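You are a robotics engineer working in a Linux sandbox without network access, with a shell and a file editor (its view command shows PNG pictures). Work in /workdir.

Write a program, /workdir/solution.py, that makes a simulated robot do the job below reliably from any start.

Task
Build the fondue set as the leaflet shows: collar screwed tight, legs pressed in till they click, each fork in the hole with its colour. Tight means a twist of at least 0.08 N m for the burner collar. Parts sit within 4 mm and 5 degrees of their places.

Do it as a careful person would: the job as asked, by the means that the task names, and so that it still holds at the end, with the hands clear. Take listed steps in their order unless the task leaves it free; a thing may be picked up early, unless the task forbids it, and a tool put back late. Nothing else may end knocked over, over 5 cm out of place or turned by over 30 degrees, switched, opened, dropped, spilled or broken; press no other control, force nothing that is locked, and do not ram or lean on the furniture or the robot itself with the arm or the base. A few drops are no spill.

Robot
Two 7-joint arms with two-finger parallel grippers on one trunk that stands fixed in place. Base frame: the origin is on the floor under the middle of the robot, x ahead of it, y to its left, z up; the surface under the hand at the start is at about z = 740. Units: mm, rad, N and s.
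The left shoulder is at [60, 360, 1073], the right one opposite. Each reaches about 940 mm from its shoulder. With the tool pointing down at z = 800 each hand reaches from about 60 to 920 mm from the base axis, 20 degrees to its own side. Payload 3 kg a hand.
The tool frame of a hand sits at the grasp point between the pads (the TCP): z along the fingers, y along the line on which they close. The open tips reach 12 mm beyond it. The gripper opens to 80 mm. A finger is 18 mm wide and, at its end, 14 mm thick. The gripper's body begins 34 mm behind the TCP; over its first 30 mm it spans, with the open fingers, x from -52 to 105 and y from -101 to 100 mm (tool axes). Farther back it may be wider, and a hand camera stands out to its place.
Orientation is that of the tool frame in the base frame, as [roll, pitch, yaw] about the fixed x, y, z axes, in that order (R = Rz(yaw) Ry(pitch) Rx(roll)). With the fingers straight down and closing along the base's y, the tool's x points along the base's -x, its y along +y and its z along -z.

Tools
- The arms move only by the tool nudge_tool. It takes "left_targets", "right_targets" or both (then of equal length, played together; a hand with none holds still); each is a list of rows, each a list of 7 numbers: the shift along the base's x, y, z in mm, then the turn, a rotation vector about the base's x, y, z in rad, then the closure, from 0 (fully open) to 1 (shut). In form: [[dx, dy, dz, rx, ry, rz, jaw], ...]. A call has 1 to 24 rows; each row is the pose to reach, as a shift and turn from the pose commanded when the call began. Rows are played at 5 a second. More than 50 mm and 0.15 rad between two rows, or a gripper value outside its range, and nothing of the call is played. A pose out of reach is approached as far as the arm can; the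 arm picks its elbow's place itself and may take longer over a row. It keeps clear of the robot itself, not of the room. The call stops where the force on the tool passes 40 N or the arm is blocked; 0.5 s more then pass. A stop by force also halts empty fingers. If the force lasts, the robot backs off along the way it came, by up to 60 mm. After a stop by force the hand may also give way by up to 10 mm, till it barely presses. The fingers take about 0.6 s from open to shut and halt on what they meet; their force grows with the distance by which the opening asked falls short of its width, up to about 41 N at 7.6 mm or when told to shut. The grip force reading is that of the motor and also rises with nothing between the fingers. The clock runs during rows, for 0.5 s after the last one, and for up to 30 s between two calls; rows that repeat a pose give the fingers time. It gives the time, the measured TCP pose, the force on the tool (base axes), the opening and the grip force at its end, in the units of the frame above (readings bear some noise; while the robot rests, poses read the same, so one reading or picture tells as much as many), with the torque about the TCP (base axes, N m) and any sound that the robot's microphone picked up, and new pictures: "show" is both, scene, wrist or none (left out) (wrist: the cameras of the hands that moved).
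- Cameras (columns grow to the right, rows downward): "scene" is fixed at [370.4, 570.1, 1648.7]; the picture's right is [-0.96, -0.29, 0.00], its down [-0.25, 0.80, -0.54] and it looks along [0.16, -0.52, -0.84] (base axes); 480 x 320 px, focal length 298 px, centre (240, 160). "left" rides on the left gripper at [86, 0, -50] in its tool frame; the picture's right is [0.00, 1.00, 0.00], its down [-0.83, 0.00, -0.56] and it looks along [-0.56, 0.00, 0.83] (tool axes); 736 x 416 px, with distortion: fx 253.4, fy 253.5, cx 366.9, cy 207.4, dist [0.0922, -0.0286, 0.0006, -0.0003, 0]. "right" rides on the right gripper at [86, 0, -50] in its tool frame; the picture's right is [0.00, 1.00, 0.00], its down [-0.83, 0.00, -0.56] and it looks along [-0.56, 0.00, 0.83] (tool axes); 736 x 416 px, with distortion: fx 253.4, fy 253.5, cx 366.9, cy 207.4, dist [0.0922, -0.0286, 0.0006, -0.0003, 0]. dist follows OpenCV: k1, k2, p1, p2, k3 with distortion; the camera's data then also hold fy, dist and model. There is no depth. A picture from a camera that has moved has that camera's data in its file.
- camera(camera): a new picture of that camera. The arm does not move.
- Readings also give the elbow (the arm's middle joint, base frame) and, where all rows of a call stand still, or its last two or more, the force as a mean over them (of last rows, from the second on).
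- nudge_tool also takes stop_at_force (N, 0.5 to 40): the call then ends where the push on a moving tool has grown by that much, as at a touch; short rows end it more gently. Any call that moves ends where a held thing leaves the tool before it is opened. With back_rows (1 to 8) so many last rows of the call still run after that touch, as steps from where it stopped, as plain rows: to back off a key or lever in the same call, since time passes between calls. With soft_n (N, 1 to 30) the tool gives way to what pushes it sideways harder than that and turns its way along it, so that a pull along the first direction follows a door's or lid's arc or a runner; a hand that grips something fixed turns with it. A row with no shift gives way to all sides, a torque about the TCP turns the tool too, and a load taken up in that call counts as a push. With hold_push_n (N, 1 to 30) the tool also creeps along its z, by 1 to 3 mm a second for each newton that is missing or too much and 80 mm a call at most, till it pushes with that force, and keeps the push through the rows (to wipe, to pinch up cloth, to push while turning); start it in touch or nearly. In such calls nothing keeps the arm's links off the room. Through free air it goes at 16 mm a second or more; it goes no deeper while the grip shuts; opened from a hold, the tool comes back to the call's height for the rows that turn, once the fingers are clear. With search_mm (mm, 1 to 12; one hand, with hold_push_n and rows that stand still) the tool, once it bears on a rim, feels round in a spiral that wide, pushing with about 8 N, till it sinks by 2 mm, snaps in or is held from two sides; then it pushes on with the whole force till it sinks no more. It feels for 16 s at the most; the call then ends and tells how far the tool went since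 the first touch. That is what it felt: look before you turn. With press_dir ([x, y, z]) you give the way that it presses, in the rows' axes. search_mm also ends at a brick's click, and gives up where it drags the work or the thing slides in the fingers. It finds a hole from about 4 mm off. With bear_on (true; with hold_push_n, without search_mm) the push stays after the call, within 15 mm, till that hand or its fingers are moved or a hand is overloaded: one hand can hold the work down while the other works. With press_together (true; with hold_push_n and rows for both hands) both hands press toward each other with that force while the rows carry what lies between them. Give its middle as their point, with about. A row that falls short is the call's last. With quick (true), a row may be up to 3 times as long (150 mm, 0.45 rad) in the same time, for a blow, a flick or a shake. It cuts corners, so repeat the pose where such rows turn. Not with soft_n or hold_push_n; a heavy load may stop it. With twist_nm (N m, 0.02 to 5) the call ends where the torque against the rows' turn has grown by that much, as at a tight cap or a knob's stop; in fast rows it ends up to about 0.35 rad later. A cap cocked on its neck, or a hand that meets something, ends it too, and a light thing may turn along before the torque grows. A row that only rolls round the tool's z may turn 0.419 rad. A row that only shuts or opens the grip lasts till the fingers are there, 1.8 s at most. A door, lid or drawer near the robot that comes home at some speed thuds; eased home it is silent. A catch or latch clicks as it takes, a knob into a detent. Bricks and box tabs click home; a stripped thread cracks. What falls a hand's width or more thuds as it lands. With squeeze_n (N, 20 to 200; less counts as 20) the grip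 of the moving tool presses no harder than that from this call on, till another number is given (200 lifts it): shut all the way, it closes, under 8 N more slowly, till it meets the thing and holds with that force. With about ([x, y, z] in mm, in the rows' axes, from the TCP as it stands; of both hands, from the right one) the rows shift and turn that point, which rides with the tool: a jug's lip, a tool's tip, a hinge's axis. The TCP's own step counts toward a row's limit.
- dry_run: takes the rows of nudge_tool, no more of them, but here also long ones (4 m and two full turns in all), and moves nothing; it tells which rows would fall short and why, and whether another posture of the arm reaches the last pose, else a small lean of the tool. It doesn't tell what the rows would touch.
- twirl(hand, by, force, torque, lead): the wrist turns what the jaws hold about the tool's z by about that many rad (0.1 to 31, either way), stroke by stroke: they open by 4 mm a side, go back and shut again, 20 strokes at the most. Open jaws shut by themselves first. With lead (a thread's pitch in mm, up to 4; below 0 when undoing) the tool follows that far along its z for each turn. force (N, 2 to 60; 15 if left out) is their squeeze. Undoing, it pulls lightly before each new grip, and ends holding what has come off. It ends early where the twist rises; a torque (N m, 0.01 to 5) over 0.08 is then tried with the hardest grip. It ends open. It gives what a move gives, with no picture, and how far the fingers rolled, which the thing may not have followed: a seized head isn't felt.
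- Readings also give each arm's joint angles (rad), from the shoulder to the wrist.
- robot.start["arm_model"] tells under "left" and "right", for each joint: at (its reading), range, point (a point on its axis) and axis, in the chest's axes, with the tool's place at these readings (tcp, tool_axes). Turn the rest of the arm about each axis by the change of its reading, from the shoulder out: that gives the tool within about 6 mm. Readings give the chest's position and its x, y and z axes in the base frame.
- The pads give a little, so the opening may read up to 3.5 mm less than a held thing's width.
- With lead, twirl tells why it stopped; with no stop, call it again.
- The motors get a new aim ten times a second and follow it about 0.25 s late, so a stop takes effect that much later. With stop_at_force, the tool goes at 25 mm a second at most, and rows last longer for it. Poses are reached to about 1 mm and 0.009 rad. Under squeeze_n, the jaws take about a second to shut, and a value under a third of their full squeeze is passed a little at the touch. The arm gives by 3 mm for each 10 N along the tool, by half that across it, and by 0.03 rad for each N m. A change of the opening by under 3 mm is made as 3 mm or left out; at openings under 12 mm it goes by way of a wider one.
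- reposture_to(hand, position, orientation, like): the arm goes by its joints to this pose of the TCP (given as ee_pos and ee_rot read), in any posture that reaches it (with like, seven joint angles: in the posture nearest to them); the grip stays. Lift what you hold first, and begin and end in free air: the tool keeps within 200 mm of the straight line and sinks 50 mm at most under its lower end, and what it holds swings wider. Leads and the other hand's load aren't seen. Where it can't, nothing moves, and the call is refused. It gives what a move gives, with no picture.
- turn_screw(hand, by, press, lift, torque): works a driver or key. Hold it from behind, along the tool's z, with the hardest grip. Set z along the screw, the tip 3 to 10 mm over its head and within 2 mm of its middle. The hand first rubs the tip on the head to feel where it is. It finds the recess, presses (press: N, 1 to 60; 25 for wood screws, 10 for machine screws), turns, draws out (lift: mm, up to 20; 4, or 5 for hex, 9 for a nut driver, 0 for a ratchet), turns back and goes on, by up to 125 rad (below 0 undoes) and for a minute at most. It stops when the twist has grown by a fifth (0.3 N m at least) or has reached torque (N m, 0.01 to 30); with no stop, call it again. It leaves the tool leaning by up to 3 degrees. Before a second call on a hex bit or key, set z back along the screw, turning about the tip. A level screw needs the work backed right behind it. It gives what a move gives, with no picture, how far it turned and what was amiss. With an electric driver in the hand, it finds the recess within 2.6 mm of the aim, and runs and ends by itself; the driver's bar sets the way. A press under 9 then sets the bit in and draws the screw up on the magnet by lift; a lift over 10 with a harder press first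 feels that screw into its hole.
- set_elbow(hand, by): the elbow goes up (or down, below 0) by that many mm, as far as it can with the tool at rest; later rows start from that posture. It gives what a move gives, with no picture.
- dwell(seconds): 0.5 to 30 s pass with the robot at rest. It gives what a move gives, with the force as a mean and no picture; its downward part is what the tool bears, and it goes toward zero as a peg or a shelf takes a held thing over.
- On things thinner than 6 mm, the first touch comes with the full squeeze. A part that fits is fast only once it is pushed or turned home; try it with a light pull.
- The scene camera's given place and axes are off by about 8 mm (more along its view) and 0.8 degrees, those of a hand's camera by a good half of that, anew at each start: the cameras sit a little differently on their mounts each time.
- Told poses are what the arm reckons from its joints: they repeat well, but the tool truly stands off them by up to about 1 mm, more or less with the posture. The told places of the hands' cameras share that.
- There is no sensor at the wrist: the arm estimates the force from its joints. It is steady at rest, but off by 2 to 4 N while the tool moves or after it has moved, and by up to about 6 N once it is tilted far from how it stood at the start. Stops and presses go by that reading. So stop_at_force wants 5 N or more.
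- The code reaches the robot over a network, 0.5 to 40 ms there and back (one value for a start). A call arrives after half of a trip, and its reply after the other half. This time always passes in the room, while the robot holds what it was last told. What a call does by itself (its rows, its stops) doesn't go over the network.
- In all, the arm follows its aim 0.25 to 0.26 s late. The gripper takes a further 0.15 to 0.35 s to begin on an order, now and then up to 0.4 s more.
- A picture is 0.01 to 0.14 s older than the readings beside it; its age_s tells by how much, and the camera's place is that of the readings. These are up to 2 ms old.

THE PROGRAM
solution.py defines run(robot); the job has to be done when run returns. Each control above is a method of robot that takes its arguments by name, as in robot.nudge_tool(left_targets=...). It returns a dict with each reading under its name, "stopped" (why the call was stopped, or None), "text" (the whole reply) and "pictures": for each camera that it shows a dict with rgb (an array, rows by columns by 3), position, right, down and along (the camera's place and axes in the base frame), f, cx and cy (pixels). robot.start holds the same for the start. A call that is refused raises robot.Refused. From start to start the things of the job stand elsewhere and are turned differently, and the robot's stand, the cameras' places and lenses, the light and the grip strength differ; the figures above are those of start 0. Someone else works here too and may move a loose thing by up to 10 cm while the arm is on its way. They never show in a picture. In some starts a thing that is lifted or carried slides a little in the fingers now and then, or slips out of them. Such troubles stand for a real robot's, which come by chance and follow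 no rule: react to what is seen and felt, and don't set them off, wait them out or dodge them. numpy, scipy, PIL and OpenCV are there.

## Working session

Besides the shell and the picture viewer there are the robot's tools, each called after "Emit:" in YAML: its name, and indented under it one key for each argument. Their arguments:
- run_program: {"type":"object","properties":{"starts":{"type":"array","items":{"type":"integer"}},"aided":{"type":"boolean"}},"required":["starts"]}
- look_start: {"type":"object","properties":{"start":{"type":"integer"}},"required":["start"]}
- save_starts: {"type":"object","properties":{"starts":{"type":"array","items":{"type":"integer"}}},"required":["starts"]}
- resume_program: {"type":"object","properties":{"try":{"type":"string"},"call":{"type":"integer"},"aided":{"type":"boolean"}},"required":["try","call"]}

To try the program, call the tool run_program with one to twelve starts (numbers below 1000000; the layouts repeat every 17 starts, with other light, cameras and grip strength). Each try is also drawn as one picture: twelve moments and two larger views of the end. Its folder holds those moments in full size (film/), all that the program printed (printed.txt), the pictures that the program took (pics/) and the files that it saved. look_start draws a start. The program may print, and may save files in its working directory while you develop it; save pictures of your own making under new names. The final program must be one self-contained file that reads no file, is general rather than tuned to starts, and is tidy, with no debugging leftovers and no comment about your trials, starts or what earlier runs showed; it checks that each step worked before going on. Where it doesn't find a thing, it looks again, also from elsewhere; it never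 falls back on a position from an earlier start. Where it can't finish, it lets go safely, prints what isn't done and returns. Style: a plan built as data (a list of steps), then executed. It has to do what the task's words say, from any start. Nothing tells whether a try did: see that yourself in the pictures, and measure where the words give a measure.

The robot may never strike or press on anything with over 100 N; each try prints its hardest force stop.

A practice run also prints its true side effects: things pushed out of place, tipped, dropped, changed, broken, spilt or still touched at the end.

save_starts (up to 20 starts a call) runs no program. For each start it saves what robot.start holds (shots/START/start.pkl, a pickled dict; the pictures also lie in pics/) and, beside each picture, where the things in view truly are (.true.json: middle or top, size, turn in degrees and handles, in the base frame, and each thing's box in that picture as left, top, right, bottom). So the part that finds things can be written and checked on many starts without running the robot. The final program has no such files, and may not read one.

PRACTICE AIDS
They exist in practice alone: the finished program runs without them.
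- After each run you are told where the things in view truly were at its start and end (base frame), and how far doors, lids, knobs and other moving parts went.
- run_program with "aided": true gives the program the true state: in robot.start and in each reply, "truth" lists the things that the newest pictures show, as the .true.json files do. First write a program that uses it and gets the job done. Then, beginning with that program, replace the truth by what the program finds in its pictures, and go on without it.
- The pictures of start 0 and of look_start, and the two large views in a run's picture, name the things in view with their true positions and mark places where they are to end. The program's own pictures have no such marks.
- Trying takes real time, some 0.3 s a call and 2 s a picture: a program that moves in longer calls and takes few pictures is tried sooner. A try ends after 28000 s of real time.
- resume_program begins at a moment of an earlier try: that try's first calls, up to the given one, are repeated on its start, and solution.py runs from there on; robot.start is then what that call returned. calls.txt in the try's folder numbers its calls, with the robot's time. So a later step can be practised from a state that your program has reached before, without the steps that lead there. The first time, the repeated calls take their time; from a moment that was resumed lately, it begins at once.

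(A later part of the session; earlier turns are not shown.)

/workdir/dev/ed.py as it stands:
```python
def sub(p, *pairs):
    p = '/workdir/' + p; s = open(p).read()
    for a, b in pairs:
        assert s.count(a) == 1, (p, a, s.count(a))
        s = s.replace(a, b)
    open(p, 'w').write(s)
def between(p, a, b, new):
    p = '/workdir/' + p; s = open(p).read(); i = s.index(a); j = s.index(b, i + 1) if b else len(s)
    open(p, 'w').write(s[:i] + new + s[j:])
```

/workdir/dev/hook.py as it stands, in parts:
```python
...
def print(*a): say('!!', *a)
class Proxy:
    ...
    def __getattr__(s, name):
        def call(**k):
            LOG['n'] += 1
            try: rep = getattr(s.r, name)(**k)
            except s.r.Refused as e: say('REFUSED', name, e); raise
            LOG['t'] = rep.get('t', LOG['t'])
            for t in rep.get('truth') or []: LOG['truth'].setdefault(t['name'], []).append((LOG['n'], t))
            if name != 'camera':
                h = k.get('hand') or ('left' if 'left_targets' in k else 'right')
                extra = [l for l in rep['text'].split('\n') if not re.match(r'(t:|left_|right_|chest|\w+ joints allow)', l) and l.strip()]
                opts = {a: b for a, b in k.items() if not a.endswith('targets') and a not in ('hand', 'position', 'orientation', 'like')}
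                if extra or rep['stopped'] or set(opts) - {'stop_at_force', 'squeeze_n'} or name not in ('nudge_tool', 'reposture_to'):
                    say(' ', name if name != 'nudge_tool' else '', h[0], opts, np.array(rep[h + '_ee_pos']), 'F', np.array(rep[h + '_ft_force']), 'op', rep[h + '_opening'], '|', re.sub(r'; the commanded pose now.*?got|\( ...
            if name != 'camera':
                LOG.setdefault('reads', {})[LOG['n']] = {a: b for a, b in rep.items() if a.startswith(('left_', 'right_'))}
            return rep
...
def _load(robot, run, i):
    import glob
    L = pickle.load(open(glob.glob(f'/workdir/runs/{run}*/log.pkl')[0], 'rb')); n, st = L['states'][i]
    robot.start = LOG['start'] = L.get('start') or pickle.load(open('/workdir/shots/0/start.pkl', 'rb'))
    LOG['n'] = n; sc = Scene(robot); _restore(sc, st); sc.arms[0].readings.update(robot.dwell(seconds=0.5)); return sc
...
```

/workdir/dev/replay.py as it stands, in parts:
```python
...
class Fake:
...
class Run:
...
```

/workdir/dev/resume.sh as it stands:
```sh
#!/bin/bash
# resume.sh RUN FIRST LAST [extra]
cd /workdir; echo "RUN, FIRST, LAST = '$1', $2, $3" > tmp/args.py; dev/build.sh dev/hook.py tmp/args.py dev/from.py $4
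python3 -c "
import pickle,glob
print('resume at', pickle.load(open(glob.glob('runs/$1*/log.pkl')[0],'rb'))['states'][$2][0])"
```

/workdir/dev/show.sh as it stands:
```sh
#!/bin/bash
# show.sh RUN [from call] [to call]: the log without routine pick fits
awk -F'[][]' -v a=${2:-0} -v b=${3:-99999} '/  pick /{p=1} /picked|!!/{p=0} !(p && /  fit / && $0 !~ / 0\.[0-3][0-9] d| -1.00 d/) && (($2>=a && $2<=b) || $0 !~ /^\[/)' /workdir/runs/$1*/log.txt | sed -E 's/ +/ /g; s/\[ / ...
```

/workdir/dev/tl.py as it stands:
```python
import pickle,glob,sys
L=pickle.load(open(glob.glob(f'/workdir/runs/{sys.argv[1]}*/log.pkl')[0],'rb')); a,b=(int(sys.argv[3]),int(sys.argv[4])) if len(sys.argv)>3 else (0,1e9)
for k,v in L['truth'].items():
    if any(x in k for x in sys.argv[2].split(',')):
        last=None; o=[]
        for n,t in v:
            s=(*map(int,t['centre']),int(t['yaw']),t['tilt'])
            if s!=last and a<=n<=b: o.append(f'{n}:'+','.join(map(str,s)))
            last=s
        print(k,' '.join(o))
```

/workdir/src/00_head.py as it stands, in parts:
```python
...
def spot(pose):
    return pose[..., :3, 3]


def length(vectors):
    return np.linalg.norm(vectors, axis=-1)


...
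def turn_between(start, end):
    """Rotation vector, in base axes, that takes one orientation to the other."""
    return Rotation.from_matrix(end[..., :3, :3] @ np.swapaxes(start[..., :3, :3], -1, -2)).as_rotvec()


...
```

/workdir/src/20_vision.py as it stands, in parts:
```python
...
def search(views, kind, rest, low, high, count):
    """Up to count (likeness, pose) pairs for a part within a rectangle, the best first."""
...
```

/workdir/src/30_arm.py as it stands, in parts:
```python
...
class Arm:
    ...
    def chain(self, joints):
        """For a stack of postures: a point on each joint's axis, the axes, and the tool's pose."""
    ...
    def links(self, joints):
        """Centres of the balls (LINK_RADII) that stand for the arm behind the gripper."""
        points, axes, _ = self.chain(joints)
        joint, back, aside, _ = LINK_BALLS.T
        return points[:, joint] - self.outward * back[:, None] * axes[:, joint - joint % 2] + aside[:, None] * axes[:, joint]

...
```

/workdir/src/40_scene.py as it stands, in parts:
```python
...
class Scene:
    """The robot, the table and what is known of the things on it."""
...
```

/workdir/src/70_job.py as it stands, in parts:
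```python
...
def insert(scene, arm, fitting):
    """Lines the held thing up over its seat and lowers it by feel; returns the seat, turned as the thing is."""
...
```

```bash
cd /workdir; python3 dev/tl.py 023_start6 'cheese pot,fondue board' 290 410 | cut -c1-700; sed -n '391,402p' runs/023_start6/calls.txt | cut -c1-150; dev/show.sh 023_start6 316 362 | grep -v ' fit .* 0\.[5-9]' | grep -v -- '-1.00' | tail; S=520 C=2 FULL=1 python3 dev/replay.py 023_start6 397:bowl 400:board
```

```text
fondue board 
cheese pot 304:809,-465,779,-155,1 305:807,-465,811,-155,3 307:821,-376,847,166,4 308:779,-229,903,112,2 309:701,-75,952,68,1 310:701,-75,951,68,1 311:703,-78,915,71,1 314:704,-78,911,72,2 315:703,-78,899,72,1 316:703,-78,898,72,0 402:696,-86,898,49,0
391 762.9 s nudge_tool
392 764.7 s nudge_tool
393 764.7 s camera
394 769.6 s nudge_tool
395 773.4 s nudge_tool
396 775.9 s nudge_tool
397 776.0 s camera
398 778.4 s nudge_tool
399 778.4 s camera
400 778.5 s camera
401 781.3 s nudge_tool
402 785.2 s nudge_tool
[331] insert
[338] r {'stop_at_force': 7} [694.5 -208.7 792.6] F [0.9 1. 0.4] op 4.2 | stopped in row 10 
[338] inserted at [-0.25 -0.04 0.91] F [0.9 1. 0.4]
[341] === 11 pickle bowl t=674 real=977
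[341] pick right [831. -246. 761.] cost 1.2 grip [0. 26. 39.] z [0. 0. -1.] q [0.17 0.89 0. 1.21 -0. 1.05 -0.88]
[350] picked: op 4.7 F [1.6 0.3 4.3] M [-0.12 -0.18 -0.07]
[353] GRIP changed [-0.5 0.89 -2.48] [-4.96 0.04 -1.15] op 4.6
[353] insert
[361] r {'stop_at_force': 7} [727.2 -215.8 792.8] F [1.1 1.2 0.4] op 4.6 | stopped in row 10 
[361] inserted at [-0.29 -1.08 0.8 ] F [1.1 1.2 0.4]
```

View /workdir/tmp/a.png

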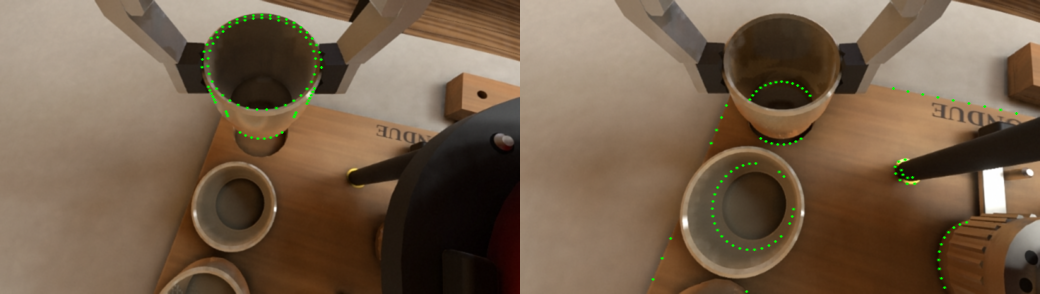

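```bash
cd /workdir; cat > dev/moves.py <<'E'
# for each "not where it was": was it truly moved?
import pickle,glob,sys,re,numpy as np
for d in sorted(glob.glob(f'/workdir/runs/{sys.argv[1]}_*'), key=lambda d:int(d.split('start')[1])):
    lines=open(d+'/log.txt').read().split('\n'); out=[]
    for i,l in enumerate(lines):
        if 'not where it was' in l:
            n=int(l[1:l.index(']')]); pk=[x for x in lines[:i] if '  pick ' in x][-1]; fit=[x for x in lines[:i] if ' fit ' in x][-1]
            fa=[x for x in lines[i:] if 'found again' in x][:1]
            p0=np.array(re.search(r'pick \w+ \[([^\]]*)\]',pk).group(1).split(),float)
            p1=np.array(re.search(r'again [a-z ]+\[([^\]]*)\]',fa[0]).group(1).split(),float) if fa else p0*np.nan
            m=re.search(r'fit ([a-z ]+) x\d (\S+)',fit)
            out.append(f'{n}:{m.group(1)[:9]} {m.group(2)} {(p1-p0).round().astype(int).tolist() if fa else None}')
    print(d.split('start')[1],' | '.join(out))
E
python3 dev/moves.py 023
```

```text
1 192:pickle bo 0.05 [-22, -49, 0] | 443:purple fo 0.34 [0, 0, 0] | 454:purple fo 0.17 [0, 0, 0] | 503:white for 0.28 [1, -1, 0] | 553:blue fork 0.29 [0, 0, 0] | 564:blue fork 0.31 [-1, 0, 0] | 610:green for 0.29 [-2, -1, 0] | 624:green for 0.33 [-3, 2, 0] | 678:yellow fo 0.19 [-1, -12, 0] | 690:yellow fo 0.26 [0, 1, 0] | 742:red fork 0.35 [-1, 1, 0]
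2 513:white for 0.36 [0, 0, -1] | 680:blue fork 0.40 [-2, 0, -1] | 741:green for 0.34 [-1, -1, 0]
3 
4 326:pickle bo 0.11 [-61, 37, 0] | 722:purple fo 0.18 [60, 71, -97] | 772:blue fork 0.32 [-8, 2, -13]
5 64:burner bo 0.06 [-58, 24, 0] | 537:blue fork 0.40 [-1, 0, 0]
6 400:base 0.22 None
7 85:fuel cup 0.04 [91, -40, 0]
8 461:white for 0.28 [-3, -6, -15]
9 399:pickle bo 0.42 [0, 0, 0] | 545:white for 0.33 [0, 0, 0] | 566:white for 0.31 [0, 0, 0] | 619:blue fork 0.38 [-5, 0, 0] | 678:green for 0.36 [0, 0, 0] | 710:green for 0.05 [-102, 23, -172]
10 
11 448:pickle bo 0.01 [16, -138, 0]
12 472:white for 0.33 [0, 1, -1] | 653:blue fork 0.39 [1, 0, 0] | 710:green for 0.39 [-6, 1, 0] | 732:green for 0.30 [5, -2, 0]
```

```bash
cd /workdir; awk -F'[][]' '$2>=432 && $2<=470' runs/023_start1/log.txt | grep -E 'purple|pick' | cut -c1-150; S=520 C=2 FULL=1 python3 dev/replay.py 023_start1 443:purple 454:purple 503:white 678:yellow
```

```text
[434] === 14 purple fork t=886 real=1277
[434]   pick left [580. 374. 760.] cost 1.2 grip [  4.   0. 153.] z [-0.96  0.   -0.28] q [-0.21  0.15  0.19  2.65  0.23  0.07 -0.39]
[439]     fit purple fork x1 0.68 d [ 0.28  0.35 -0.1 ] [-0. -0.  0.]
[439]     fit purple fork x1 0.69 d [ 0.05 -0.   -0.1 ] [-0. -0. -0.]
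[441]     fit purple fork x1 0.54 d [-0.21  0.08  0.04] [0. 0. 0.]
[441]     fit purple fork x2 0.60 d [ 0.07 -0.03 -0.04] [ 0.  0. -0.]
[443]     fit purple fork x1 0.34 d [-0.51  1.18  0.12] [0.  0.1 0.7]
[446]     search purple fork 1 [0.65]
[446]     search purple fork 1 [0.62]
[446]   found again purple fork [580.4 373.9 760.1] lean 90
[446]   pick left [580. 374. 760.] cost 1.3 grip [  4.   0. 138.] z [-0.96  0.   -0.28] q [-0.18  0.18  0.16  2.6   0.19  0.09 -0.36]
[450]     fit purple fork x1 0.65 d [ 0.58  0.36 -0.07] [-0.  -0.   0.1]
[450]     fit purple fork x1 0.65 d [ 0.04 -0.   -0.07] [-0. -0.  0.]
[452]     fit purple fork x1 0.60 d [-0.41  0.19 -0.13] [0. 0. 0.]
[452]     fit purple fork x2 0.62 d [ 0.34 -0.11 -0.18] [0. 0. 0.]
[454]     fit purple fork x1 0.17 d [-3.9   0.77  0.23] [ 0.   0.1 -0.1]
[457]     search purple fork 1 [0.65]
[457]     search purple fork 1 [0.64]
[457]   found again purple fork [580.5 374.  760.1] lean 90
[457]   pick left [581. 374. 760.] cost 2.0 grip [  4.   0. 204.] z [-0.96  0.   -0.28] q [-0.43  0.06  0.44  2.79  0.46  0.03 -0.59]
[462]     fit purple fork x1 0.68 d [ 0.01  0.13 -0.04] [-0.  -0.   0.1]
[462]     fit purple fork x1 0.68 d [ 0.03 -0.   -0.04] [-0. -0.  0.]
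[464]     fit purple fork x1 0.55 d [-0.98  0.45  0.12] [ 0.   0.1 -0. ]
[464]     fit purple fork x2 0.61 d [ 0.61 -0.23 -0.07] [0. 0. 0.]
[466]     fit purple fork x1 0.33 d [-3.41  0.42  0.  ] [ 0.   0.  -0.2]
[466]     fit purple fork x2 0.46 d [0.72 0.04 0.26] [0.  0.  0.1]
[469]   picked: op 11.1 F [2.3 0.9 2.3] M [-0.2   0.44 -0.01]
```

View /workdir/tmp/a.png

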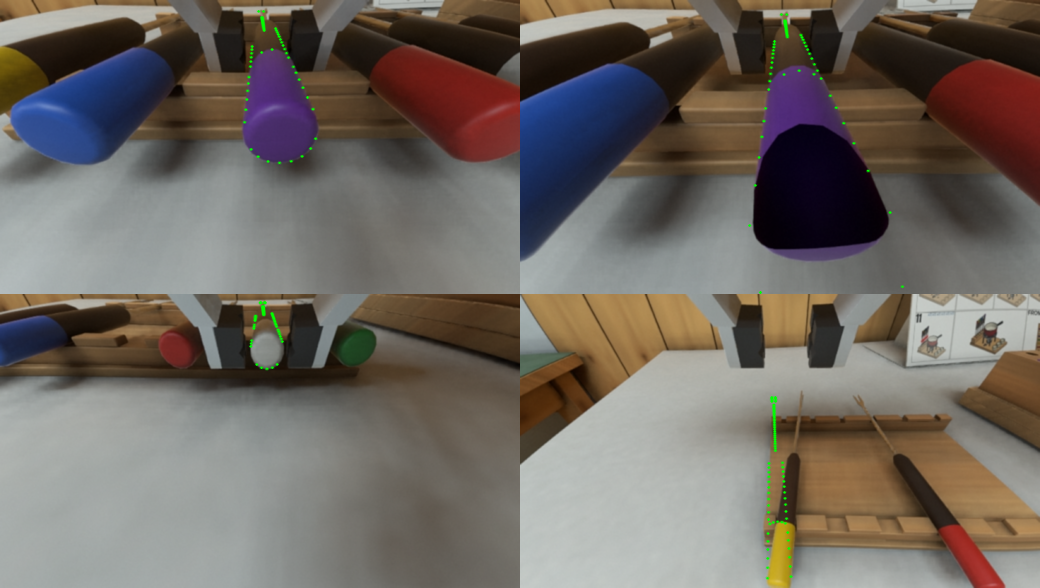

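```bash
cd /workdir; cat > dev/forks.py <<'E'
import glob,sys,re,numpy as np
for d in sorted(glob.glob(f'/workdir/runs/{sys.argv[1]}_*'), key=lambda d:int(d.split('start')[1])):
    txt=open(d+'/log.txt').read(); out=[]
    for sec in re.split(r'=== \d+ ',txt)[1:]:
        if not re.match(r'\w+ fork',sec): continue
        for ins in sec.split('  insert\n')[1:]:
            g=re.findall(r'pick (\w)\w+ .*grip \[ *\S+ +\S+ +(\d+)',sec[:sec.index(ins)])[-1]
            ins=ins.split('  pick ')[0]
            taps=ins.count("'stop_at_force': 7"); bases=re.findall(r'fit base x(\d) (\S+)',ins); m=re.search(r'inserted at \[([^\]]*)\]',ins)
            out.append(f"{sec[:2]}{g[0]}{g[1]} t{taps} b{bases[0][1][1:] if bases else ''} "+(','.join(f'{float(x):.1f}' for x in m.group(1).split()) if m else 'FAIL'))
    if out: print(d.split('start')[1],' | '.join(out))
E
python3 dev/forks.py 023; python3 dev/tl.py 023_start12 'white dipping' 470 870 | cut -c1-1200; python3 dev/tl.py 023_start4 'purple dipping' 470 730 | cut -c1-600
```

```text
1 pul204 t1 b.57 0.7,1.1,4.5 | whr204 t1 b.52 1.0,-0.5,0.7 | bll200 t1 b.53 0.5,-0.2,0.7 | grr204 t2 b.49 -1.4,-0.8,0.0 | yel153 t1 b.66 0.9,-0.4,1.0 | rel153 t1 b.44 0.6,-0.8,1.4
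2 pul153 t1 b.74 0.8,-0.1,0.9 | whl204 t29 b.58 -0.2,0.8,0.4 | bll204 t4 b.55 1.7,-1.1,1.1 | grl204 t3 b.53 0.2,-0.7,0.5 | yel204 t1 b.48 2.0,1.1,-0.1 | rel153 t1 b.42 0.5,0.9,0.8
4 pul138 t0 b.71 FAIL | whl153 t1 b.67 -0.6,0.4,1.1 | grl153 t1 b.52 0.4,-0.3,0.8 | yel138 t1 b.63 0.1,-0.7,0.6 | rel153 t6 b.45 -0.7,0.9,0.3
5 pul153 t1 b.73 0.0,1.3,0.6 | whl204 t3 b.52 -0.8,0.5,2.2 | bll204 t1 b.53 0.7,1.2,0.1 | grl204 t1 b1.00 -0.1,0.2,1.6 | yel204 t29 b.39 -0.2,1.5,0.5 | rel153 t1 b.45 0.3,0.8,0.4
7 pul153 t1 b.69 0.3,0.6,1.3 | whl204 t1 b.54 -0.8,-0.1,2.2 | bll204 t1 b.55 0.7,-0.1,1.1 | grl204 t2 b.47 1.2,0.4,0.3 | yel204 t1 b.34 0.3,2.0,4.1 | rel153 t5 b.44 1.3,0.0,0.7
8 pul138 t1 b.80 -0.7,-0.0,0.1 | bll138 t2 b.57 -0.7,-1.1,-0.2 | grr138 t1 b.47 -0.5,-0.8,-0.1 | yel138 t3 b.38 -1.4,-0.6,-0.2 | rel153 t3 b.38 -0.9,-0.9,0.5
9 pul138 t2 b.71 -0.6,-0.3,-0.4 | whr153 t2 b.42 0.6,-1.4,0.1 | blr204 t2 b.44 -0.5,-1.1,1.4 | grl204 t0 b FAIL | yel138 t2 b.58 0.4,-0.4,-0.5
12 pul138 t1 b.58 -1.4,-2.9,-0.0 | whl204 t30 b.48 -2.3,-0.4,1.9 | bll204 t1 b.34 -0.9,-0.2,-0.2 | grr138 t5 b.39 -0.9,-0.2,-0.1 | yel153 t2 b.38 -2.7,-0.8,0.5 | rel138 t1 b.31 -0.8,-0.3,0.3
white dipping fork 492:520,291,795,-107,90 494:534,281,1036,-123,79 495:587,245,998,168,39 496:649,163,962,104,7 497:649,162,962,104,7 498:677,128,963,104,7 500:676,129,925,105,7 504:677,129,924,106,7 507:680,131,924,106,8 510:678,134,922,106,7 513:680,135,921,106,9 514:679,135,918,106,9 515:680,135,921,106,8 517:680,134,918,106,8 518:680,134,921,106,8 519:680,136,922,107,8 520:680,136,918,107,8 521:679,136,921,107,8 522:678,136,921,107,8 523:678,135,918,107,8 524:678,135,922,107,8 525:679,134,921,107,8 526:679,134,918,107,8 527:678,134,921,107,8 528:679,133,921,107,8 529:679,133,918,107,8 530:680,134,921,107,8 532:680,134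,918,107,8 533:680,134,921,107,8 534:680,136,921,107,8 535:679,136,918,107,8 536:680,136,921,107,8 537:679,137,921,107,8 538:678,137,918,107,8 539:679,137,921,107,8 540:678,136,921,107,8 541:678,136,918,108,8 542:677,136,921,107,8 543:677,135,921,108,8 544:677,135,918,108,8 545:677,134,921,108,8 546:677,133,921,108,8 547:678,134,918,108,8 548:676,134,921,108,8 549:677,132,921,108,8 550:678,133,918,108,8 551:678,132,922,108,8 552:679,133,921,108,8 553:679,133,918,108,8 554:680,133,922,108,8 555:676,135,923,108,8 562:681,136,923,108,8 567:685,137,922,108,11 568:685,
purple dipping fork 470:709,55,874,56,55 471:708,55,935,56,55 472:709,54,936,56,56 473:709,53,903,56,56 474:708,54,875,55,56 475:708,53,935,55,56 476:710,53,936,56,55 477:710,53,903,56,55 478:710,54,874,56,56 479:709,53,936,56,56 480:712,54,935,56,55 481:711,54,904,56,55 482:711,54,874,55,56 483:711,54,935,55,56 484:711,56,936,56,56 485:711,56,904,56,56 486:711,55,874,55,56 487:711,55,936,55,56 488:710,55,935,55,55 489:709,56,904,56,55 490:710,56,875,55,56 491:710,56,935,55,56 492:708,55,936,56,56 493:707,55,904,56,56 494:708,55,874,56,56 495:708,55,936,56,56 496:708,54,935,56,55 497:708,54,90
```

```bash
cd /workdir; python3 dev/tl.py 023_start4 'purple dipping' 440 470 | cut -c1-600; dev/show.sh 023_start4 450 472 | grep -v -- '-1.00' | grep -E 'purple|GRIP|pick|base' | tail -14;  dev/show.sh 023_start12 476 515 | grep -E 'white|GRIP|pick|base' | tail -18; S=520 C=2 FULL=1 python3 dev/replay.py 023_start4 $(grep 'fit purple' runs/023_start4/log.txt | awk -F'[][]' '$2>450 && $2<470{print $2":purple"}' | uniq | tail -3 | head -2); cp tmp/a.png tmp/b.png; S=520 C=2 FULL=1 python3 dev/replay.py 023_start12 493:white 498:white; python3 -c "
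import cv2,numpy as np
cv2.imwrite('/workdir/tmp/a.png',np.vstack([cv2.imread('/workdir/tmp/b.png'),cv2.imread('/workdir/tmp/a.png')]))"
```

```text
purple dipping fork 442:550,303,795,-66,90 444:599,240,849,-29,83 445:664,136,906,27,44 446:727,34,962,60,1 447:709,56,976,55,55 449:708,56,939,56,55 452:708,55,939,56,55 456:709,54,935,56,56 457:709,54,904,55,56 458:710,53,874,56,55 459:709,54,935,56,55 460:711,54,936,55,56 461:711,54,904,55,56 462:710,53,874,56,56 463:710,54,935,56,56 464:710,55,936,55,56 465:710,55,904,56,56 466:710,55,875,55,56 467:709,55,936,55,56 468:709,55,935,55,56 469:709,55,904,56,56 470:709,55,874,56,55
[455] fit purple fork x2 0.17 d [0.08 -0.12 -0.02] [-0.4 0.5 -1.5]
[455] fit purple fork x2 0.37 d [-0.02 0. -0.12] [0. -0.4 -0.5]
[455] fit base x2 0.71 d [0.09 -0.05 0.02] [-0. -0. -0.1]
[479] search white fork 1 [0.65]
[479] found again white fork [520.1 289.7 760.3] lean 90
[479] pick left [520. 290. 760.] cost 3.0 grip [4. 0. 204.] z [-0.96 0. -0.28] q [0.85 -0.09 -0.8 2.98 -0.11 -0.04 -0.15]
[491] picked: op 10.9 F [0.4 0.7 1.1] M [-0.17 0.14 0.05]
[493] fit white fork x1 0.38 d [0.06 0.2 0.08] [-0.1 -0. -0.2]
[493] fit white fork x1 0.59 d [-0.12 -0.1 -0.21] [-0.1 -0.3 -0.6]
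[493] GRIP changed [-0.12 -0.1 -0.21] [-0.12 -7.47 -0.59] op 10.9
[499] fit white fork x1 0.35 d [-0.09 -0.02 -0.13] [-0.1 -0. -0.8]
[499] fit white fork x1 0.44 d [-0.59 -0.04 -0.78] [-0.1 -0. -0.4]
[506] fit white fork x2 0.23 d [0.54 0.05 -0.93] [-0.2 -0.3 -1.3]
[506] fit white fork x2 0.43 d [-0.14 -0.36 0.6 ] [0.4 -0.1 1.1]
[506] fit base x2 0.48 d [1.66 0.53 0.08] [-0. 0. 0.1]
[509] fit white fork x2 0.29 d [0.95 0.01 0.36] [-0.2 1.6 -1.5]
[509] fit white fork x2 0.35 d [0.16 -0.12 0.56] [0.2 0.7 0.6]
[509] fit base x2 0.46 d [1.78 0.59 0.07] [-0. 0. 0.1]
[512] fit white fork x2 0.21 d [-0.34 0. -0.04] [-0.1 -1.2 -0.5]
[512] fit white fork x2 0.43 d [-0.45 -0.18 1.47] [-0. 0.3 -0.2]
[512] fit base x2 0.48 d [1.65 0.11 0.11] [-0. 0. -0.]Traceback (most recent call last):
  File "/workdir/dev/replay.py", line 30, in <module>
    n, *k = a.split(':'); f, sc, V, kind, th = R.load(int(n), k[0] if k else None, -1)
                                               ~~~~~~^^^^^^^^^^^^^^^^^^^^^^^^^^^^^^^^^
  File "/workdir/dev/replay.py", line 24, in load
    f = [f for f in s.fits if f['n'] == n and (kind is None or kind in f['kind'])][which]; sc = s.scene(f['state']); V = [s.view(sc, i) for i in f['views']]
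        ~~~~~~~~~~~~~~~~~~~~~~~~~~~~~~~~~~~~~~~~~~~~~~~~~~~~~~~~~~~~~~~~~~~~~~~~~~^^^^^^^
IndexError: list index out of range
```

```bash
cd /workdir; dev/show.sh 023_start4 438 456 | grep -v -- '-1.00' | grep -vE 'fit (red|blue|white|green|yellow)' | tail -14; sed -n '442,450p' runs/023_start4/calls.txt; S=520 C=2 FULL=1 python3 dev/replay.py 023_start4 443:purple 448:purple; cp tmp/a.png tmp/b.png; S=520 C=2 FULL=1 python3 dev/replay.py 023_start12 493:white 499:white; python3 -c "
import cv2,numpy as np
cv2.imwrite('/workdir/tmp/a.png',np.vstack([cv2.imread('/workdir/tmp/b.png'),cv2.imread('/workdir/tmp/a.png')]))"
```

```text
[441] picked: op 10.5 F [-1.4 -1.2 -0.4] M [0.12 -0.23 -0.05]
[443] fit purple fork x1 0.43 d [-0.04 -0.09 0.12] [0.1 0. 0.2]
[443] fit purple fork x1 0.46 d [0.02 -0.16 0.03] [0.1 0.1 0.4]
[443] insert
[448] fit purple fork x1 0.10 d [-0. -0.27 0.06] [-0.2 0. -0.6]
[448] fit purple fork x1 0.28 d [-1.25 -0.13 -0.69] [-0.1 0.6 -0.8]
[455] fit purple fork x2 0.17 d [0.08 -0.12 -0.02] [-0.4 0.5 -1.5]
[455] fit purple fork x2 0.37 d [-0.02 0. -0.12] [0. -0.4 -0.5]
[455] fit board x1 0.44 d [0.66 -1.77 0.11] [0. 0. 0.1]
[455] fit base x2 0.71 d [0.09 -0.05 0.02] [-0. -0. -0.1]
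442 863.5 s nudge_tool
443 863.6 s camera
444 868.7 s nudge_tool
445 872.9 s nudge_tool
446 876.8 s nudge_tool
447 880.7 s reposture_to
448 880.8 s camera
449 883.0 s nudge_tool
450 883.1 s camera
```

View /workdir/tmp/a.png

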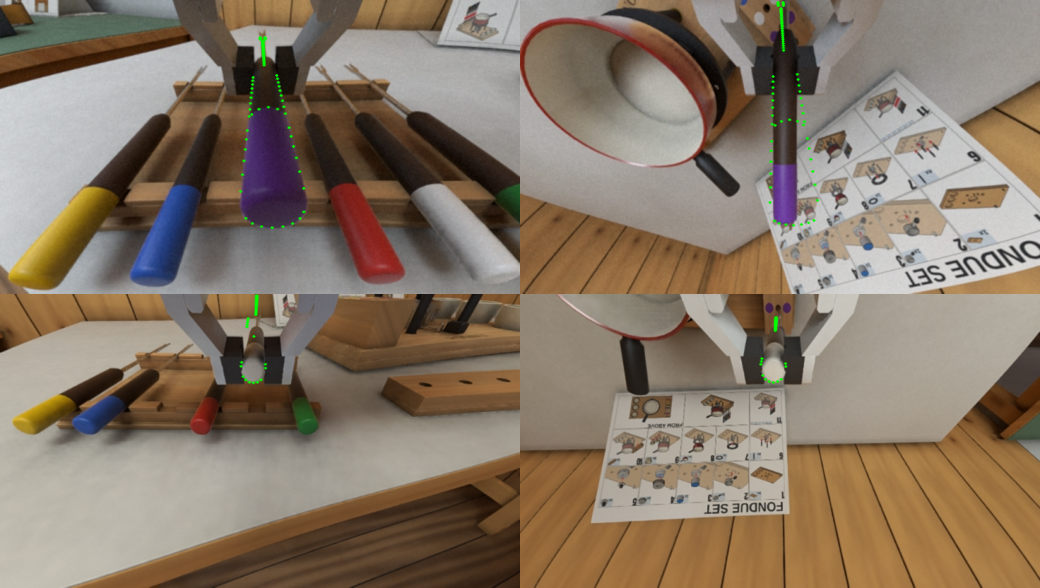

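```bash
cd /workdir; grep -c reposture runs/023_start*/calls.txt | sed 's/.*start//; s/.calls.txt//' | tr '\n' ' '; echo; for s in 1 2 4 5 7 8 9 12; do grep -B3 GRIP runs/023_start$s/log.txt | grep -A2 'fork x' | grep GRIP | sed -E "s/ +/ /g; s/^/$s /" | cut -c1-90; done | head -30; dev/show.sh 023_start9 690 712 | grep -v -- '-1.00' | grep -v 'fit [rbyw]' | tail; python3 dev/tl.py 023_start9 'green dipping' 690 712
```

```text
1:34 10:47 11:18 12:50 2:32 3:5 4:26 5:23 6:72 7:23 8:28 9:51 
2 [529] GRIP changed [-0.2 0.16 0.42] [-0.03 -4.58 -0.02] op 10.7
2 [542] GRIP changed [-1.33 -0.1 1.08] [0.06 3.68 0.21] op 10.6
2 [771] GRIP changed [-0.26 0.1 -0.05] [ 0.02 -4.1 0.12] op 10.7
2 [784] GRIP changed [-0.63 0.05 1.1 ] [-0. 3.11 0.05] op 10.7
2 [820] GRIP changed [-0.13 -0.28 0.02] [ 0.42 -3.64 1.48] op 10.6
2 [833] GRIP changed [-1.26 0.18 1.14] [-0.5 2.97 -1.63] op 10.6
5 [463] GRIP changed [-0.8 -0.02 -2.97] [-0.01 -3.76 -0.03] op 10.6
5 [474] GRIP changed [ 0.79 -0.25 2.56] [-0.04 3.22 0.32] op 10.6
7 [501] GRIP changed [ 0.05 -0.2 0.01] [ 0.22 -4.24 0.76] op 10.8
7 [513] GRIP changed [-0.41 -0.14 0.81] [0.05 3.24 0.21] op 10.8
7 [541] GRIP changed [-0.21 0.09 -0.28] [-0.14 -7.13 -0.6 ] op 10.8
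7 [554] GRIP changed [0.76 0.38 2.35] [-0.21 3.24 -0.49] op 10.8
12 [493] GRIP changed [-0.12 -0.1 -0.21] [-0.12 -7.47 -0.59] op 10.9
12 [676] GRIP changed [-2.6 -0.32 2.06] [ 0.09 -2.49 0.17] op 10.9
[705] l {} [543.7 138.9 1005.9] F [-1.2 -0.8 0.4] op 34.8 | stops so far: 2, the hardest at 44 N
[705] pick left [537. 44. 932.] cost 1.6 grip [10. 0. 175.] z [-0.96 0. -0.28] q [0.44 -0.05 -0.01 2.24 0.24 0.82 -1.39]
[706] l {} [543.7 139. 1005.7] F [-1.3 -0.8 0.4] op 26.9 | stops so far: 2, the hardest at 44 N
[707] l {} [542.1 125.2 1047. ] F [-1.2 -0.9 0.9] op 26.9 | stops so far: 2, the hardest at 44 N
[708] l {} [543.4 110.7 1046.4] F [0.2 1.4 0.8] op 26.9 | stops so far: 2, the hardest at 44 N
[709] reposture_to l {} [543.6 110.8 1046.7] F [-0.8 0.3 -0.1] op 26.9 | stops so far: 2, the hardest at 44 N
[710] fit green fork x1 0.05 d [-1.38 -2.27 0.03] [0. -0. 0.8]
[710] !! mishap: it is not where it was
[711] l {} [465.4 161.3 1047. ] F [0.2 0.2 -0.1] op 26.9 | stops so far: 2, the hardest at 44 N
[712] l {} [466.3 160.3 954. ] F [-0.2 0.9 1.1] op 26.9 | stops so far: 2, the hardest at 44 N
green dipping fork 697:480,269,795,-84,90 699:605,259,1014,-116,108 700:582,71,1065,-171,97 701:536,43,1040,173,86 702:537,43,965,173,86 703:531,43,941,172,92 704:432,70,772,98,89 705:431,75,772,-80,90
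```

```bash
cd /workdir; dev/show.sh 023_start9 205 285 | grep -v ' fit ' | cut -c1-210 | tail -32
```

```text
[252] insert
[253] r {} [499.3 55.1 889.6] F [-1.4 1.4 -0.2] op 13.0 | stops so far: 1, the hardest at 40 N
[255] r {} [498.4 55.1 851. ] F [0.5 0.1 0. ] op 13.0 | stops so far: 1, the hardest at 40 N
[258] r {} [498.6 55.3 848.8] F [-0.3 0.2 -0.3] op 13.0 | stops so far: 1, the hardest at 40 N
[259] r {'stop_at_force': 7} [498.5 55.4 842.3] F [-0.4 0.6 0. ] op 13.0 | stops so far: 1, the hardest at 40 N / stopped in row 6 
[260] r {'hold_push_n': 8, 'search_mm': 5, 'press_dir': [0, 0, -1]} [502.8 50.9 840.8] F [-0.2 2.8 6.8] op 12.7 | the right tool went since the first touch: [4.0, -4.5, -1.5] / stops so far: 1, the hardest at 4
[260] inserted at [-3.72 -4.46 6.25] F [-0.2 2.8 6.8]
[261] r {'hold_push_n': 30, 'press_dir': [0, 0, -1]} [503.3 52.8 840.6] F [-4.2 -1. 30. ] op 12.7 | stops so far: 1, the hardest at 40 N
[262] r {'stop_at_force': 38} [503.4 53.7 838.9] F [-3.3 -1.6 3.2] op 12.7 | stops so far: 2, the hardest at 44 N / stopped in row 5 (right hand): the force on the tool passed its limit at 44 N (the readings ar
[263] r {'stop_at_force': 6} [503.1 53.1 845.6] F [-3.4 -0.6 -1.9] op 12.7 | stops so far: 2, the hardest at 44 N
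[264] r {'stop_at_force': 6} [503.3 54.1 838.6] F [-3.7 -0.9 1.4] op 12.7 | stops so far: 2, the hardest at 44 N
[265] r {} [503.3 54.1 838.6] F [-3.3 -0.4 0.2] op 24.7 | stops so far: 2, the hardest at 44 N
[266] r {} [503.4 54.7 926.6] F [-2. 2.7 -3.5] op 24.7 | stops so far: 2, the hardest at 44 N
[266] !! mishap: it does not click
[266] pick left [503. 55. 813.] cost 0.6 grip [0. 0. 82.] z [0.25 0. -0.97] q [0.63 0.09 -0.03 2.39 0.25 0.45 -0.67]
[267] r {} [456.4 -142.8 1099.5] F [-1.6 1.6 0.3] op 24.7 | stops so far: 2, the hardest at 44 N
[268] r {} [369.5 -506. 1100.5] F [-1.9 2. -1.6] op 24.7 | stops so far: 2, the hardest at 44 N
[269] reposture_to r {} [369. -506.1 1100.3] F [-2.5 1. -1.1] op 24.7 | stops so far: 2, the hardest at 44 N
[270] l {} [370.1 620.1 1099.6] F [0.3 0.9 -0.8] op 25.0 | stops so far: 2, the hardest at 44 N
[271] l {} [429. 367.9 1099.4] F [0.3 0.9 -0.4] op 25.0 | stops so far: 2, the hardest at 44 N
[272] l {} [503.8 54.6 1100.1] F [-0.2 0.4 -0.3] op 25.0 | stops so far: 2, the hardest at 44 N
[273] reposture_to l {} [503.8 54.5 1100.3] F [-0.2 0.6 0.2] op 25.0 | stops so far: 2, the hardest at 44 N
[274] l {} [503.4 54.9 941.2] F [0.4 1.1 -0.1] op 25.0 | stops so far: 2, the hardest at 44 N
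[276] l {} [504.3 46.4 890.8] F [0.6 -0.3 -0.5] op 25.0 | stops so far: 2, the hardest at 44 N
[278] l {'stop_at_force': 8.0} [504.5 46.3 842.5] F [0.2 -0.1 0.4] op 25.0 | stops so far: 2, the hardest at 44 N
[280] l {'squeeze_n': 200} [504.6 46.4 842.1] F [0.1 0.4 0. ] op 13.0 | stops so far: 2, the hardest at 44 N
[280] picked: op 13.0 F [0.1 0.4 0. ] M [-0.03 0.17 0.01]
[281] l {} [504.9 47. 877.2] F [0.3 0.2 -1.4] op 13.0 | stops so far: 2, the hardest at 44 N
[282] GRIP changed [-0.46 -0.19 -3.69] [-0.1 1.73 0.03] op 13.0
[282] insert
[283] l {} [498.9 55. 888.2] F [0.8 -0.9 -0.9] op 13.0 | stops so far: 2, the hardest at 44 N
[285] l {} [498.8 55.4 849.8] F [-0.3 0. -0.4] op 13.0 | stops so far: 2, the hardest at 44 N
```

```bash
cd /workdir; sed -i 's/| sed -E /| sed -E "s, ?.? stops so far: [0-9]+. the hardest at [0-9]+ N,,g" | grep -vE "[lr] \\{\\} .* op [0-9.]+ *\\|? *$" | sed -E /' dev/show.sh; cat dev/show.sh | tail -1; python3 - <<'E'
import sys; sys.path.insert(0,'/workdir/dev')
from ed import *
sub('dev/hook.py', ("(t:|left_|right_|chest|", "(t:|left_|right_|chest|stops so far|"))
E
dev/show.sh 023_start9 215 236 | cut -c1-170 | grep -v -- -1.00| tail -16; dev/show.sh 023_start9 252 262 | grep fit;  dev/show.sh 023_start9 283 292 | cut -c1-170; python3 dev/tl.py 023_start9 'stand leg' 222 292 | cut -c1-1500;  dev/show.sh 023_start9 696 705 | cut -c1-250 | grep -v ' fit'
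```

```text
awk -F'[][]' -v a=${2:-0} -v b=${3:-99999} '/  pick /{p=1} /picked|!!/{p=0} !(p && /  fit / && $0 !~ / 0\.[0-3][0-9] d| -1.00 d/) && (($2>=a && $2<=b) || $0 !~ /^\[/)' /workdir/runs/$1*/log.txt | sed -E "s, ?.? stops so far: [0-9]+. the hardest at [0-9]+ N,,g" | grep -vE "[lr] \{\} .* op [0-9.]+ *\|? *$" | sed -E 's/ +/ /g; s/\[ /[/g' | cut -c1-${W:-230}
[222] insert
[224] fit stand leg x1 0.56 d [-0.01 0.04 -0.04] [-0. -0. 0.]
[224] fit stand leg x1 0.58 d [0.23 0.02 -0.11] [0.2 0.2 0.1]
[227] fit stand leg x1 0.51 d [-0.03 -0.02 -0. ] [0. -0. -0.]
[227] fit stand leg x1 0.55 d [0.11 0.1 0.26] [-0.6 -0.3 0.1]
[227] fit board x1 0.62 d [0.39 0.24 0.05] [-0. -0. 0.]
[227] fit base x1 0.62 d [0.02 0.01 0.02] [-0. -0. 0.]
[229] l {'stop_at_force': 7} [499.3 54. 846.1] F [-0.5 1.1 -0.2] op 12.7 | stopped in row 5 
[230] l {'hold_push_n': 8, 'search_mm': 5, 'press_dir': [0, 0, -1]} [498.1 49.6 835.3] F [4.5 2.2 5.4] op 13.0 | the left tool went since the first touch: [-1.2, -5.2, -2
[230] inserted at [4.78 -1.14 -0.58] F [4.5 2.2 5.4]
[231] l {'hold_push_n': 30, 'press_dir': [0, 0, -1]} [498.8 47.7 833.8] F [1. 3.2 29.7] op 13.0 | 
[232] l {'stop_at_force': 38} [499.5 47.2 832.3] F [0.8 1. -1.5] op 13.0 / stopped in row 4 (left hand): the force on the tool passed its limit at 40 N (the readings are 
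[233] l {'stop_at_force': 6} [499.9 46.8 839.8] F [-0.4 -0.8 -0.3] op 13.0
[234] l {'stop_at_force': 6} [499.4 47.3 832. ] F [-0.4 0.6 0.7] op 13.0
[236] !! mishap: it does not click
[236] pick right [500. 48. 805.] cost 0.4 grip [0. 0. 80.] z [0. 0. -1.] q [0.75 0.32 0. 2.02 -0.02 0.79 -0.81]
[252] fit stand leg x1 0.64 d [-0.13 -0.02 -0.06] [-0.1 -0.2 0. ]
[252] fit stand leg x1 0.66 d [0.47 -0.02 -0.03] [-0.3 -0.1 -0.1]
[254] fit stand leg x1 0.65 d [-0.07 -0. -0.04] [0. -0.2 0. ]
[254] fit stand leg x1 0.68 d [0.57 0. -0.11] [-0.1 -0.2 -0. ]
[257] fit stand leg x1 0.63 d [-0.03 -0.02 0.02] [-0. -0.1 0. ]
[257] fit stand leg x1 0.65 d [1.03 -0.05 0.28] [-0.4 0.7 -0.1]
[257] fit board x1 0.66 d [-0.12 0.13 -0.08] [-0. 0.2 0. ]
[257] fit base x1 0.66 d [-0. 0. -0.01] [0. 0. -0.]
[284] fit stand leg x1 0.58 d [0.03 -0.1 -0.04] [0. 0. -0.]
[284] fit stand leg x1 0.58 d [0.2 -0.12 -0.2 ] [-0.1 -0.2 0. ]
[287] fit stand leg x1 0.55 d [0.02 -0.01 -0.01] [-0.1 -0. 0. ]
[287] fit stand leg x1 0.57 d [0.14 -0.05 -0.13] [-0.2 -0.2 0.1]
[287] fit board x1 0.63 d [-0.01 -0.31 0.12] [0.1 -0. -0. ]
[287] fit base x1 0.63 d [0. -0. 0.04] [0. -0. 0.]
[289] l {'stop_at_force': 7} [499.5 54.2 832.8] F [0.2 0.2 1.4] op 13.0 / stopped in row 9 
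[289] inserted at [1.27 0.18 -0.26] F [0.2 0.2 1.4]
[290] l {'hold_push_n': 30, 'press_dir': [0, 0, -1]} [500.8 51.8 831. ] F [-3.6 -3. 28. ] op 13.0 | heard: snap
[696] l {'squeeze_n': 200} [383. 257.3 763.8] F [-0.7 0.1 0.2] op 10.8
[696] picked: op 10.8 F [-0.7 0.1 0.2] M [-0.16 0.04 0.08]
[698] insert
[701] l {} [543.7 139.1 1050.9] F [0.4 -0.1 0.1] op 10.8 | left hand out of reach, approached as far as the arm can: row 7 (row 7: joint 6, 7 at its end (1 is at the shoulder); short by 4.0 mm and 0.052 rad)
[701] !! mishap: the left arm fell short
[702] l {'stop_at_force': 6} [544. 139.1 975.5] F [-0.2 0.7 0.7] op 10.8
[703] l {'stop_at_force': 6} [543.9 138.8 941.5] F [-0.7 0. 0.4] op 10.8 / stopped in row 11 
[704] l {} [543.5 138.7 941.7] F [-0.2 -0.4 0.2] op 34.8 | heard: thud
[705] pick left [537. 44. 932.] cost 1.6 grip [10. 0. 175.] z [-0.96 0. -0.28] q [0.44 -0.05 -0.01 2.24 0.24 0.82 -1.39]
```

```bash
cd /workdir; cat > dev/t28.py <<'E'
from replay import *
rows=[]
for s in (1,2,4,5,7,8,9,12):
    R=Run(f'023_start{s}' if s>1 else '023_start1/'); reads=R.log['reads']
    sc=Scene(Fake(s))
    ns=[int(l.split()[0]) for l in open(R.dir+'/calls.txt') if 'reposture' in l]
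    for n in ns:
        if n not in reads or n-1 not in reads: continue
        for arm in sc.arms:
            a,b=(np.array(reads[k][arm.name+'_joint angles']) for k in (n-1,n))
            if np.abs(a-b).max()<.05: continue
            q=np.linspace(a,b,21); P=arm.chain(q)[2]
            dev=length(spot(P)-spot(P[0])).max(); ang=length(turn_between(P[0],P)).max()
            rows.append((s,n,arm.name[0],np.abs(a-b).max(),length(arm.links(a[None])-arm.links(b[None])).max(),dev,ang,a,b))
A=np.array([r[3:7] for r in rows]); print(len(A)); print(np.percentile(A,[10,50,75,90,97,100],axis=0))
for r in sorted(rows,key=lambda r:-r[5])[:12]: print(r[:3],np.array(r[3:7]),r[7],r[8])
arm=sc.arms[0]; print(arm.low,arm.high)
R=Run('023_start9')
for n in range(696,703): print(n,R.log['reads'].get(n,{}).get('left_joint angles'))
E
cd dev; python3 t28.py; cd ..; grep -h 'search_mm' runs/023_start*/log.txt | wc -l; for s in 1 2 4 5 6 7 8 9 10 11 12; do awk '/===/{k=$4" "$5} /search_mm/{match($0,/touch: \[[^]]*\]/); printf "%s %s; ", k, substr($0,RSTART+7,RLENGTH-7)}' runs/023_start$s/log.txt | sed "s/^/$s: /"; done; echo; cat runs/023_start*/log.txt | awk '/===/{k=$5} /inserted at/{gsub(/[][]/," "); z[k]=z[k]" "sprintf("%.1f",$6)} END{for(k in z) if(k!="fork") print k, z[k]}'
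```

```text
13
1: burner bowl [-1.6, -4.8, -0.3]; 2: stand leg [-0.4, 5.4, -1.0]; 5: stand leg [0.0, 4.5, -1.1]; stand leg [0.2, -0.9, -8.3]; 7: fork rail [-1.7, 0.0, 0.0]; 8: stand leg [2.8, 1.9, -1.1]; 9: stand leg [-1.2, -5.2, -2.7]; stand leg [4.0, -4.5, -1.5]; pickle bowl [-0.5, 4.6, -12.0]; 10: cheese pot [-4.3, 3.6, -4.9]; 12: stand leg [-1.1, -1.0, -8.6]; stand leg [0.1, -0.4, -8.4]; pickle bowl [-2.8, -1.1, -5.9]; 
t=324  0.1
t=292  0.4
t=284  0.8
t=307  0.6
t=353  0.1
t=344  0.4
leg  2.8 2.6 2.0 2.5 2.1 2.2 2.3 2.2 2.1 2.4 2.2 2.2 2.2 2.3 2.8 2.5 0.7 2.1 2.2 1.9 2.2 2.0 2.0 1.9 2.1 0.9 2.4 2.3 2.6 2.5 2.2 2.3 2.4 2.6 2.3 2.3 2.5 2.0 1.0 2.1 2.3 2.2 -0.6 6.2 -0.3 2.4
t=381  0.6
t=338  0.5
t=329  0.9
rail  0.2 0.8 0.4 1.3 0.5 1.5 -0.1 -0.2
ring  1.1 0.8 1.0 0.7 0.7 1.0 1.0 0.9 1.2 0.9 0.6
pot  2.9 3.5 -0.4 1.4 3.0 0.0 -0.6 2.1 0.4 3.9 1.4 1.8 0.4 2.9
t=320  0.5
cup  0.8 1.0 0.8 0.9 0.8 0.8 0.8 0.9 0.5 0.9 0.8
t=312  0.3
bowl  0.3 0.2 2.0 0.8 2.0 0.8 0.1 0.9 0.5 0.6 1.0 1.2 2.1 0.5 0.7 0.8 0.3 0.5 0.1 1.3 2.5 0.2 0.0 0.8 1.3 0.6 0.9 0.8 0.2 0.6 0.7 0.3 0.5 -0.3 1.3 0.3 0.6 1.2 -0.5 0.8
collar  5.1 4.9 4.7 5.1 4.7 5.5 4.4 4.7 5.7 5.1 5.0Traceback (most recent call last):
  File "/workdir/dev/t28.py", line 4, in <module>
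    R=Run(f'023_start{s}' if s>1 else '023_start1/'); reads=R.log['reads']
  File "/workdir/dev/replay.py", line 9, in __init__
    s.dir = glob.glob(f'/workdir/runs/{name}*')[0]; s.log = pickle.load(open(s.dir + '/log.pkl', 'rb')); s.fits = s.log['fits']
                                                                        ~~~~^^^^^^^^^^^^^^^^^^^^^^^^^^
NotADirectoryError: [Errno 20] Not a directory: '/workdir/runs/023_start1/log.txt/log.pkl'
```

```bash
cd /workdir; python3 - <<'E'
import sys; sys.path.insert(0,'/workdir/dev')
from ed import *
sub('dev/replay.py', ("glob.glob(f'/workdir/runs/{name}*')[0]", "sorted(glob.glob(f'/workdir/runs/{name}*'))[0]"))
sub('dev/tl.py', ("glob.glob(f'/workdir/runs/{sys.argv[1]}*/log.pkl')[0]", "sorted(glob.glob(f'/workdir/runs/{sys.argv[1]}*'))[0]+'/log.pkl'"))
sub('dev/show.sh', ("/workdir/runs/$1*/log.txt", "$(ls -d /workdir/runs/$1* | head -1)/log.txt"))
sub('dev/resume.sh', ("glob.glob('runs/$1*/log.pkl')[0]", "sorted(glob.glob('runs/$1*'))[0]+'/log.pkl'"))
sub('dev/hook.py', ("glob.glob(f'/workdir/runs/{run}*/log.pkl')[0]", "sorted(glob.glob(f'/workdir/runs/{run}*'))[0] + '/log.pkl'"))
sub('dev/t28.py', ("f'023_start{s}' if s>1 else '023_start1/'", "f'023_start{s}'"))
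E
cd dev; python3 t28.py
```

```text
258
[[  0.31  15.95   1.65   0.  ]
 [  0.5   63.04   5.84   0.01]
 [  0.72 100.4   13.71   0.02]
 [  0.95 178.25  31.56   0.04]
 [  1.55 240.59 230.71   0.38]
 [  2.76 344.72 650.03   1.29]]
(12, 466, 'r') [  2.76 101.79 650.03   0.87] [-1.6  -1.01  2.13  0.75  0.54  1.55  1.22] [ 1.16  0.84 -0.04  0.75 -0.25  1.52  1.45]
(12, 748, 'r') [  2.67 112.43 528.09   0.72] [-1.56 -0.87  2.15  1.04  0.45  1.4   1.09] [ 1.11  0.67 -0.1   1.05 -0.21  1.36  1.36]
(12, 726, 'r') [  2.59 132.98 485.33   0.67] [-1.38 -0.87  2.04  1.13  0.51  1.41  1.14] [ 1.21  0.6  -0.11  1.15 -0.21  1.35  1.46]
(9, 539, 'r') [  2.44 133.26 382.77   0.53] [-1.25 -0.72  2.1   1.36  0.42  1.2   0.8 ] [ 1.19  0.47 -0.03  1.38 -0.24  1.16  1.14]
(9, 560, 'r') [  2.44 134.42 379.61   0.53] [-1.24 -0.72  2.09  1.37  0.41  1.2   0.81] [ 1.2   0.47 -0.03  1.38 -0.26  1.17  1.15]
(9, 742, 'r') [  0.68 330.06 331.22   1.28] [ 0.48 -0.26 -0.13  2.27 -0.03  1.12 -0.92] [-0.07 -0.71 -0.32  2.62 -0.23  1.22 -0.24]
(9, 734, 'r') [  1.01 331.49 330.87   1.29] [ 0.04 -0.38  0.19  2.39  0.07  1.12 -0.88] [ 0.33  0.47  0.4   1.38 -0.18  1.33 -1.62]
(4, 447, 'l') [  1.77 344.72 277.22   0.64] [-0.62  1.49  1.55  1.94  0.56 -0.53  1.18] [0.37 0.47 0.05 1.84 2.33 0.57 0.59]
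(8, 506, 'r') [  2.19 118.37 211.71   0.32] [-1.31 -0.5   2.01  1.71  0.3   1.    0.61] [ 0.87  0.26  0.01  1.71 -0.26  0.99  0.95]
(2, 493, 'r') [  1.49 210.66 118.43   0.17] [-0.85 -0.68  1.45  2.27  0.42  0.46  0.49] [ 0.65 -0.06  0.02  2.22 -0.85  0.61  1.37]
(9, 709, 'l') [ 1.69 72.88 55.24  0.12] [ 2.18  0.24 -1.79  2.22  0.53  0.9  -1.6 ] [ 0.53 -0.05 -0.09  2.23  0.24  0.83 -1.4 ]
(1, 53, 'l') [  1.13 233.9   48.7    0.07] [ 0.46 -0.86 -0.94  2.42 -0.68  1.38 -0.12] [-0.67 -0.46 -0.02  2.46 -0.02  1.14 -0.68]
[-2.86 -1.73 -2.86  0.1  -2.86 -0.58 -3.65] [2.86 1.73 2.86 3.04 2.86 3.12 2.08]
696 [1.396, 0.536, -0.691, 2.63, 2.255, 0.141, -1.33]
697 [1.356, 0.365, -0.67, 2.676, 2.126, 0.016, -1.271]
698 None
699 [-0.12, -0.07, 0.482, 2.438, 2.265, -0.23, -2.403]
700 [2.149, -0.389, -1.51, 2.117, 2.175, -0.489, -3.386]
701 [2.281, -0.377, -1.566, 2.098, 2.213, -0.567, -3.643]
702 [2.532, -0.307, -1.85, 2.274, 1.89, -0.374, -3.239]
```

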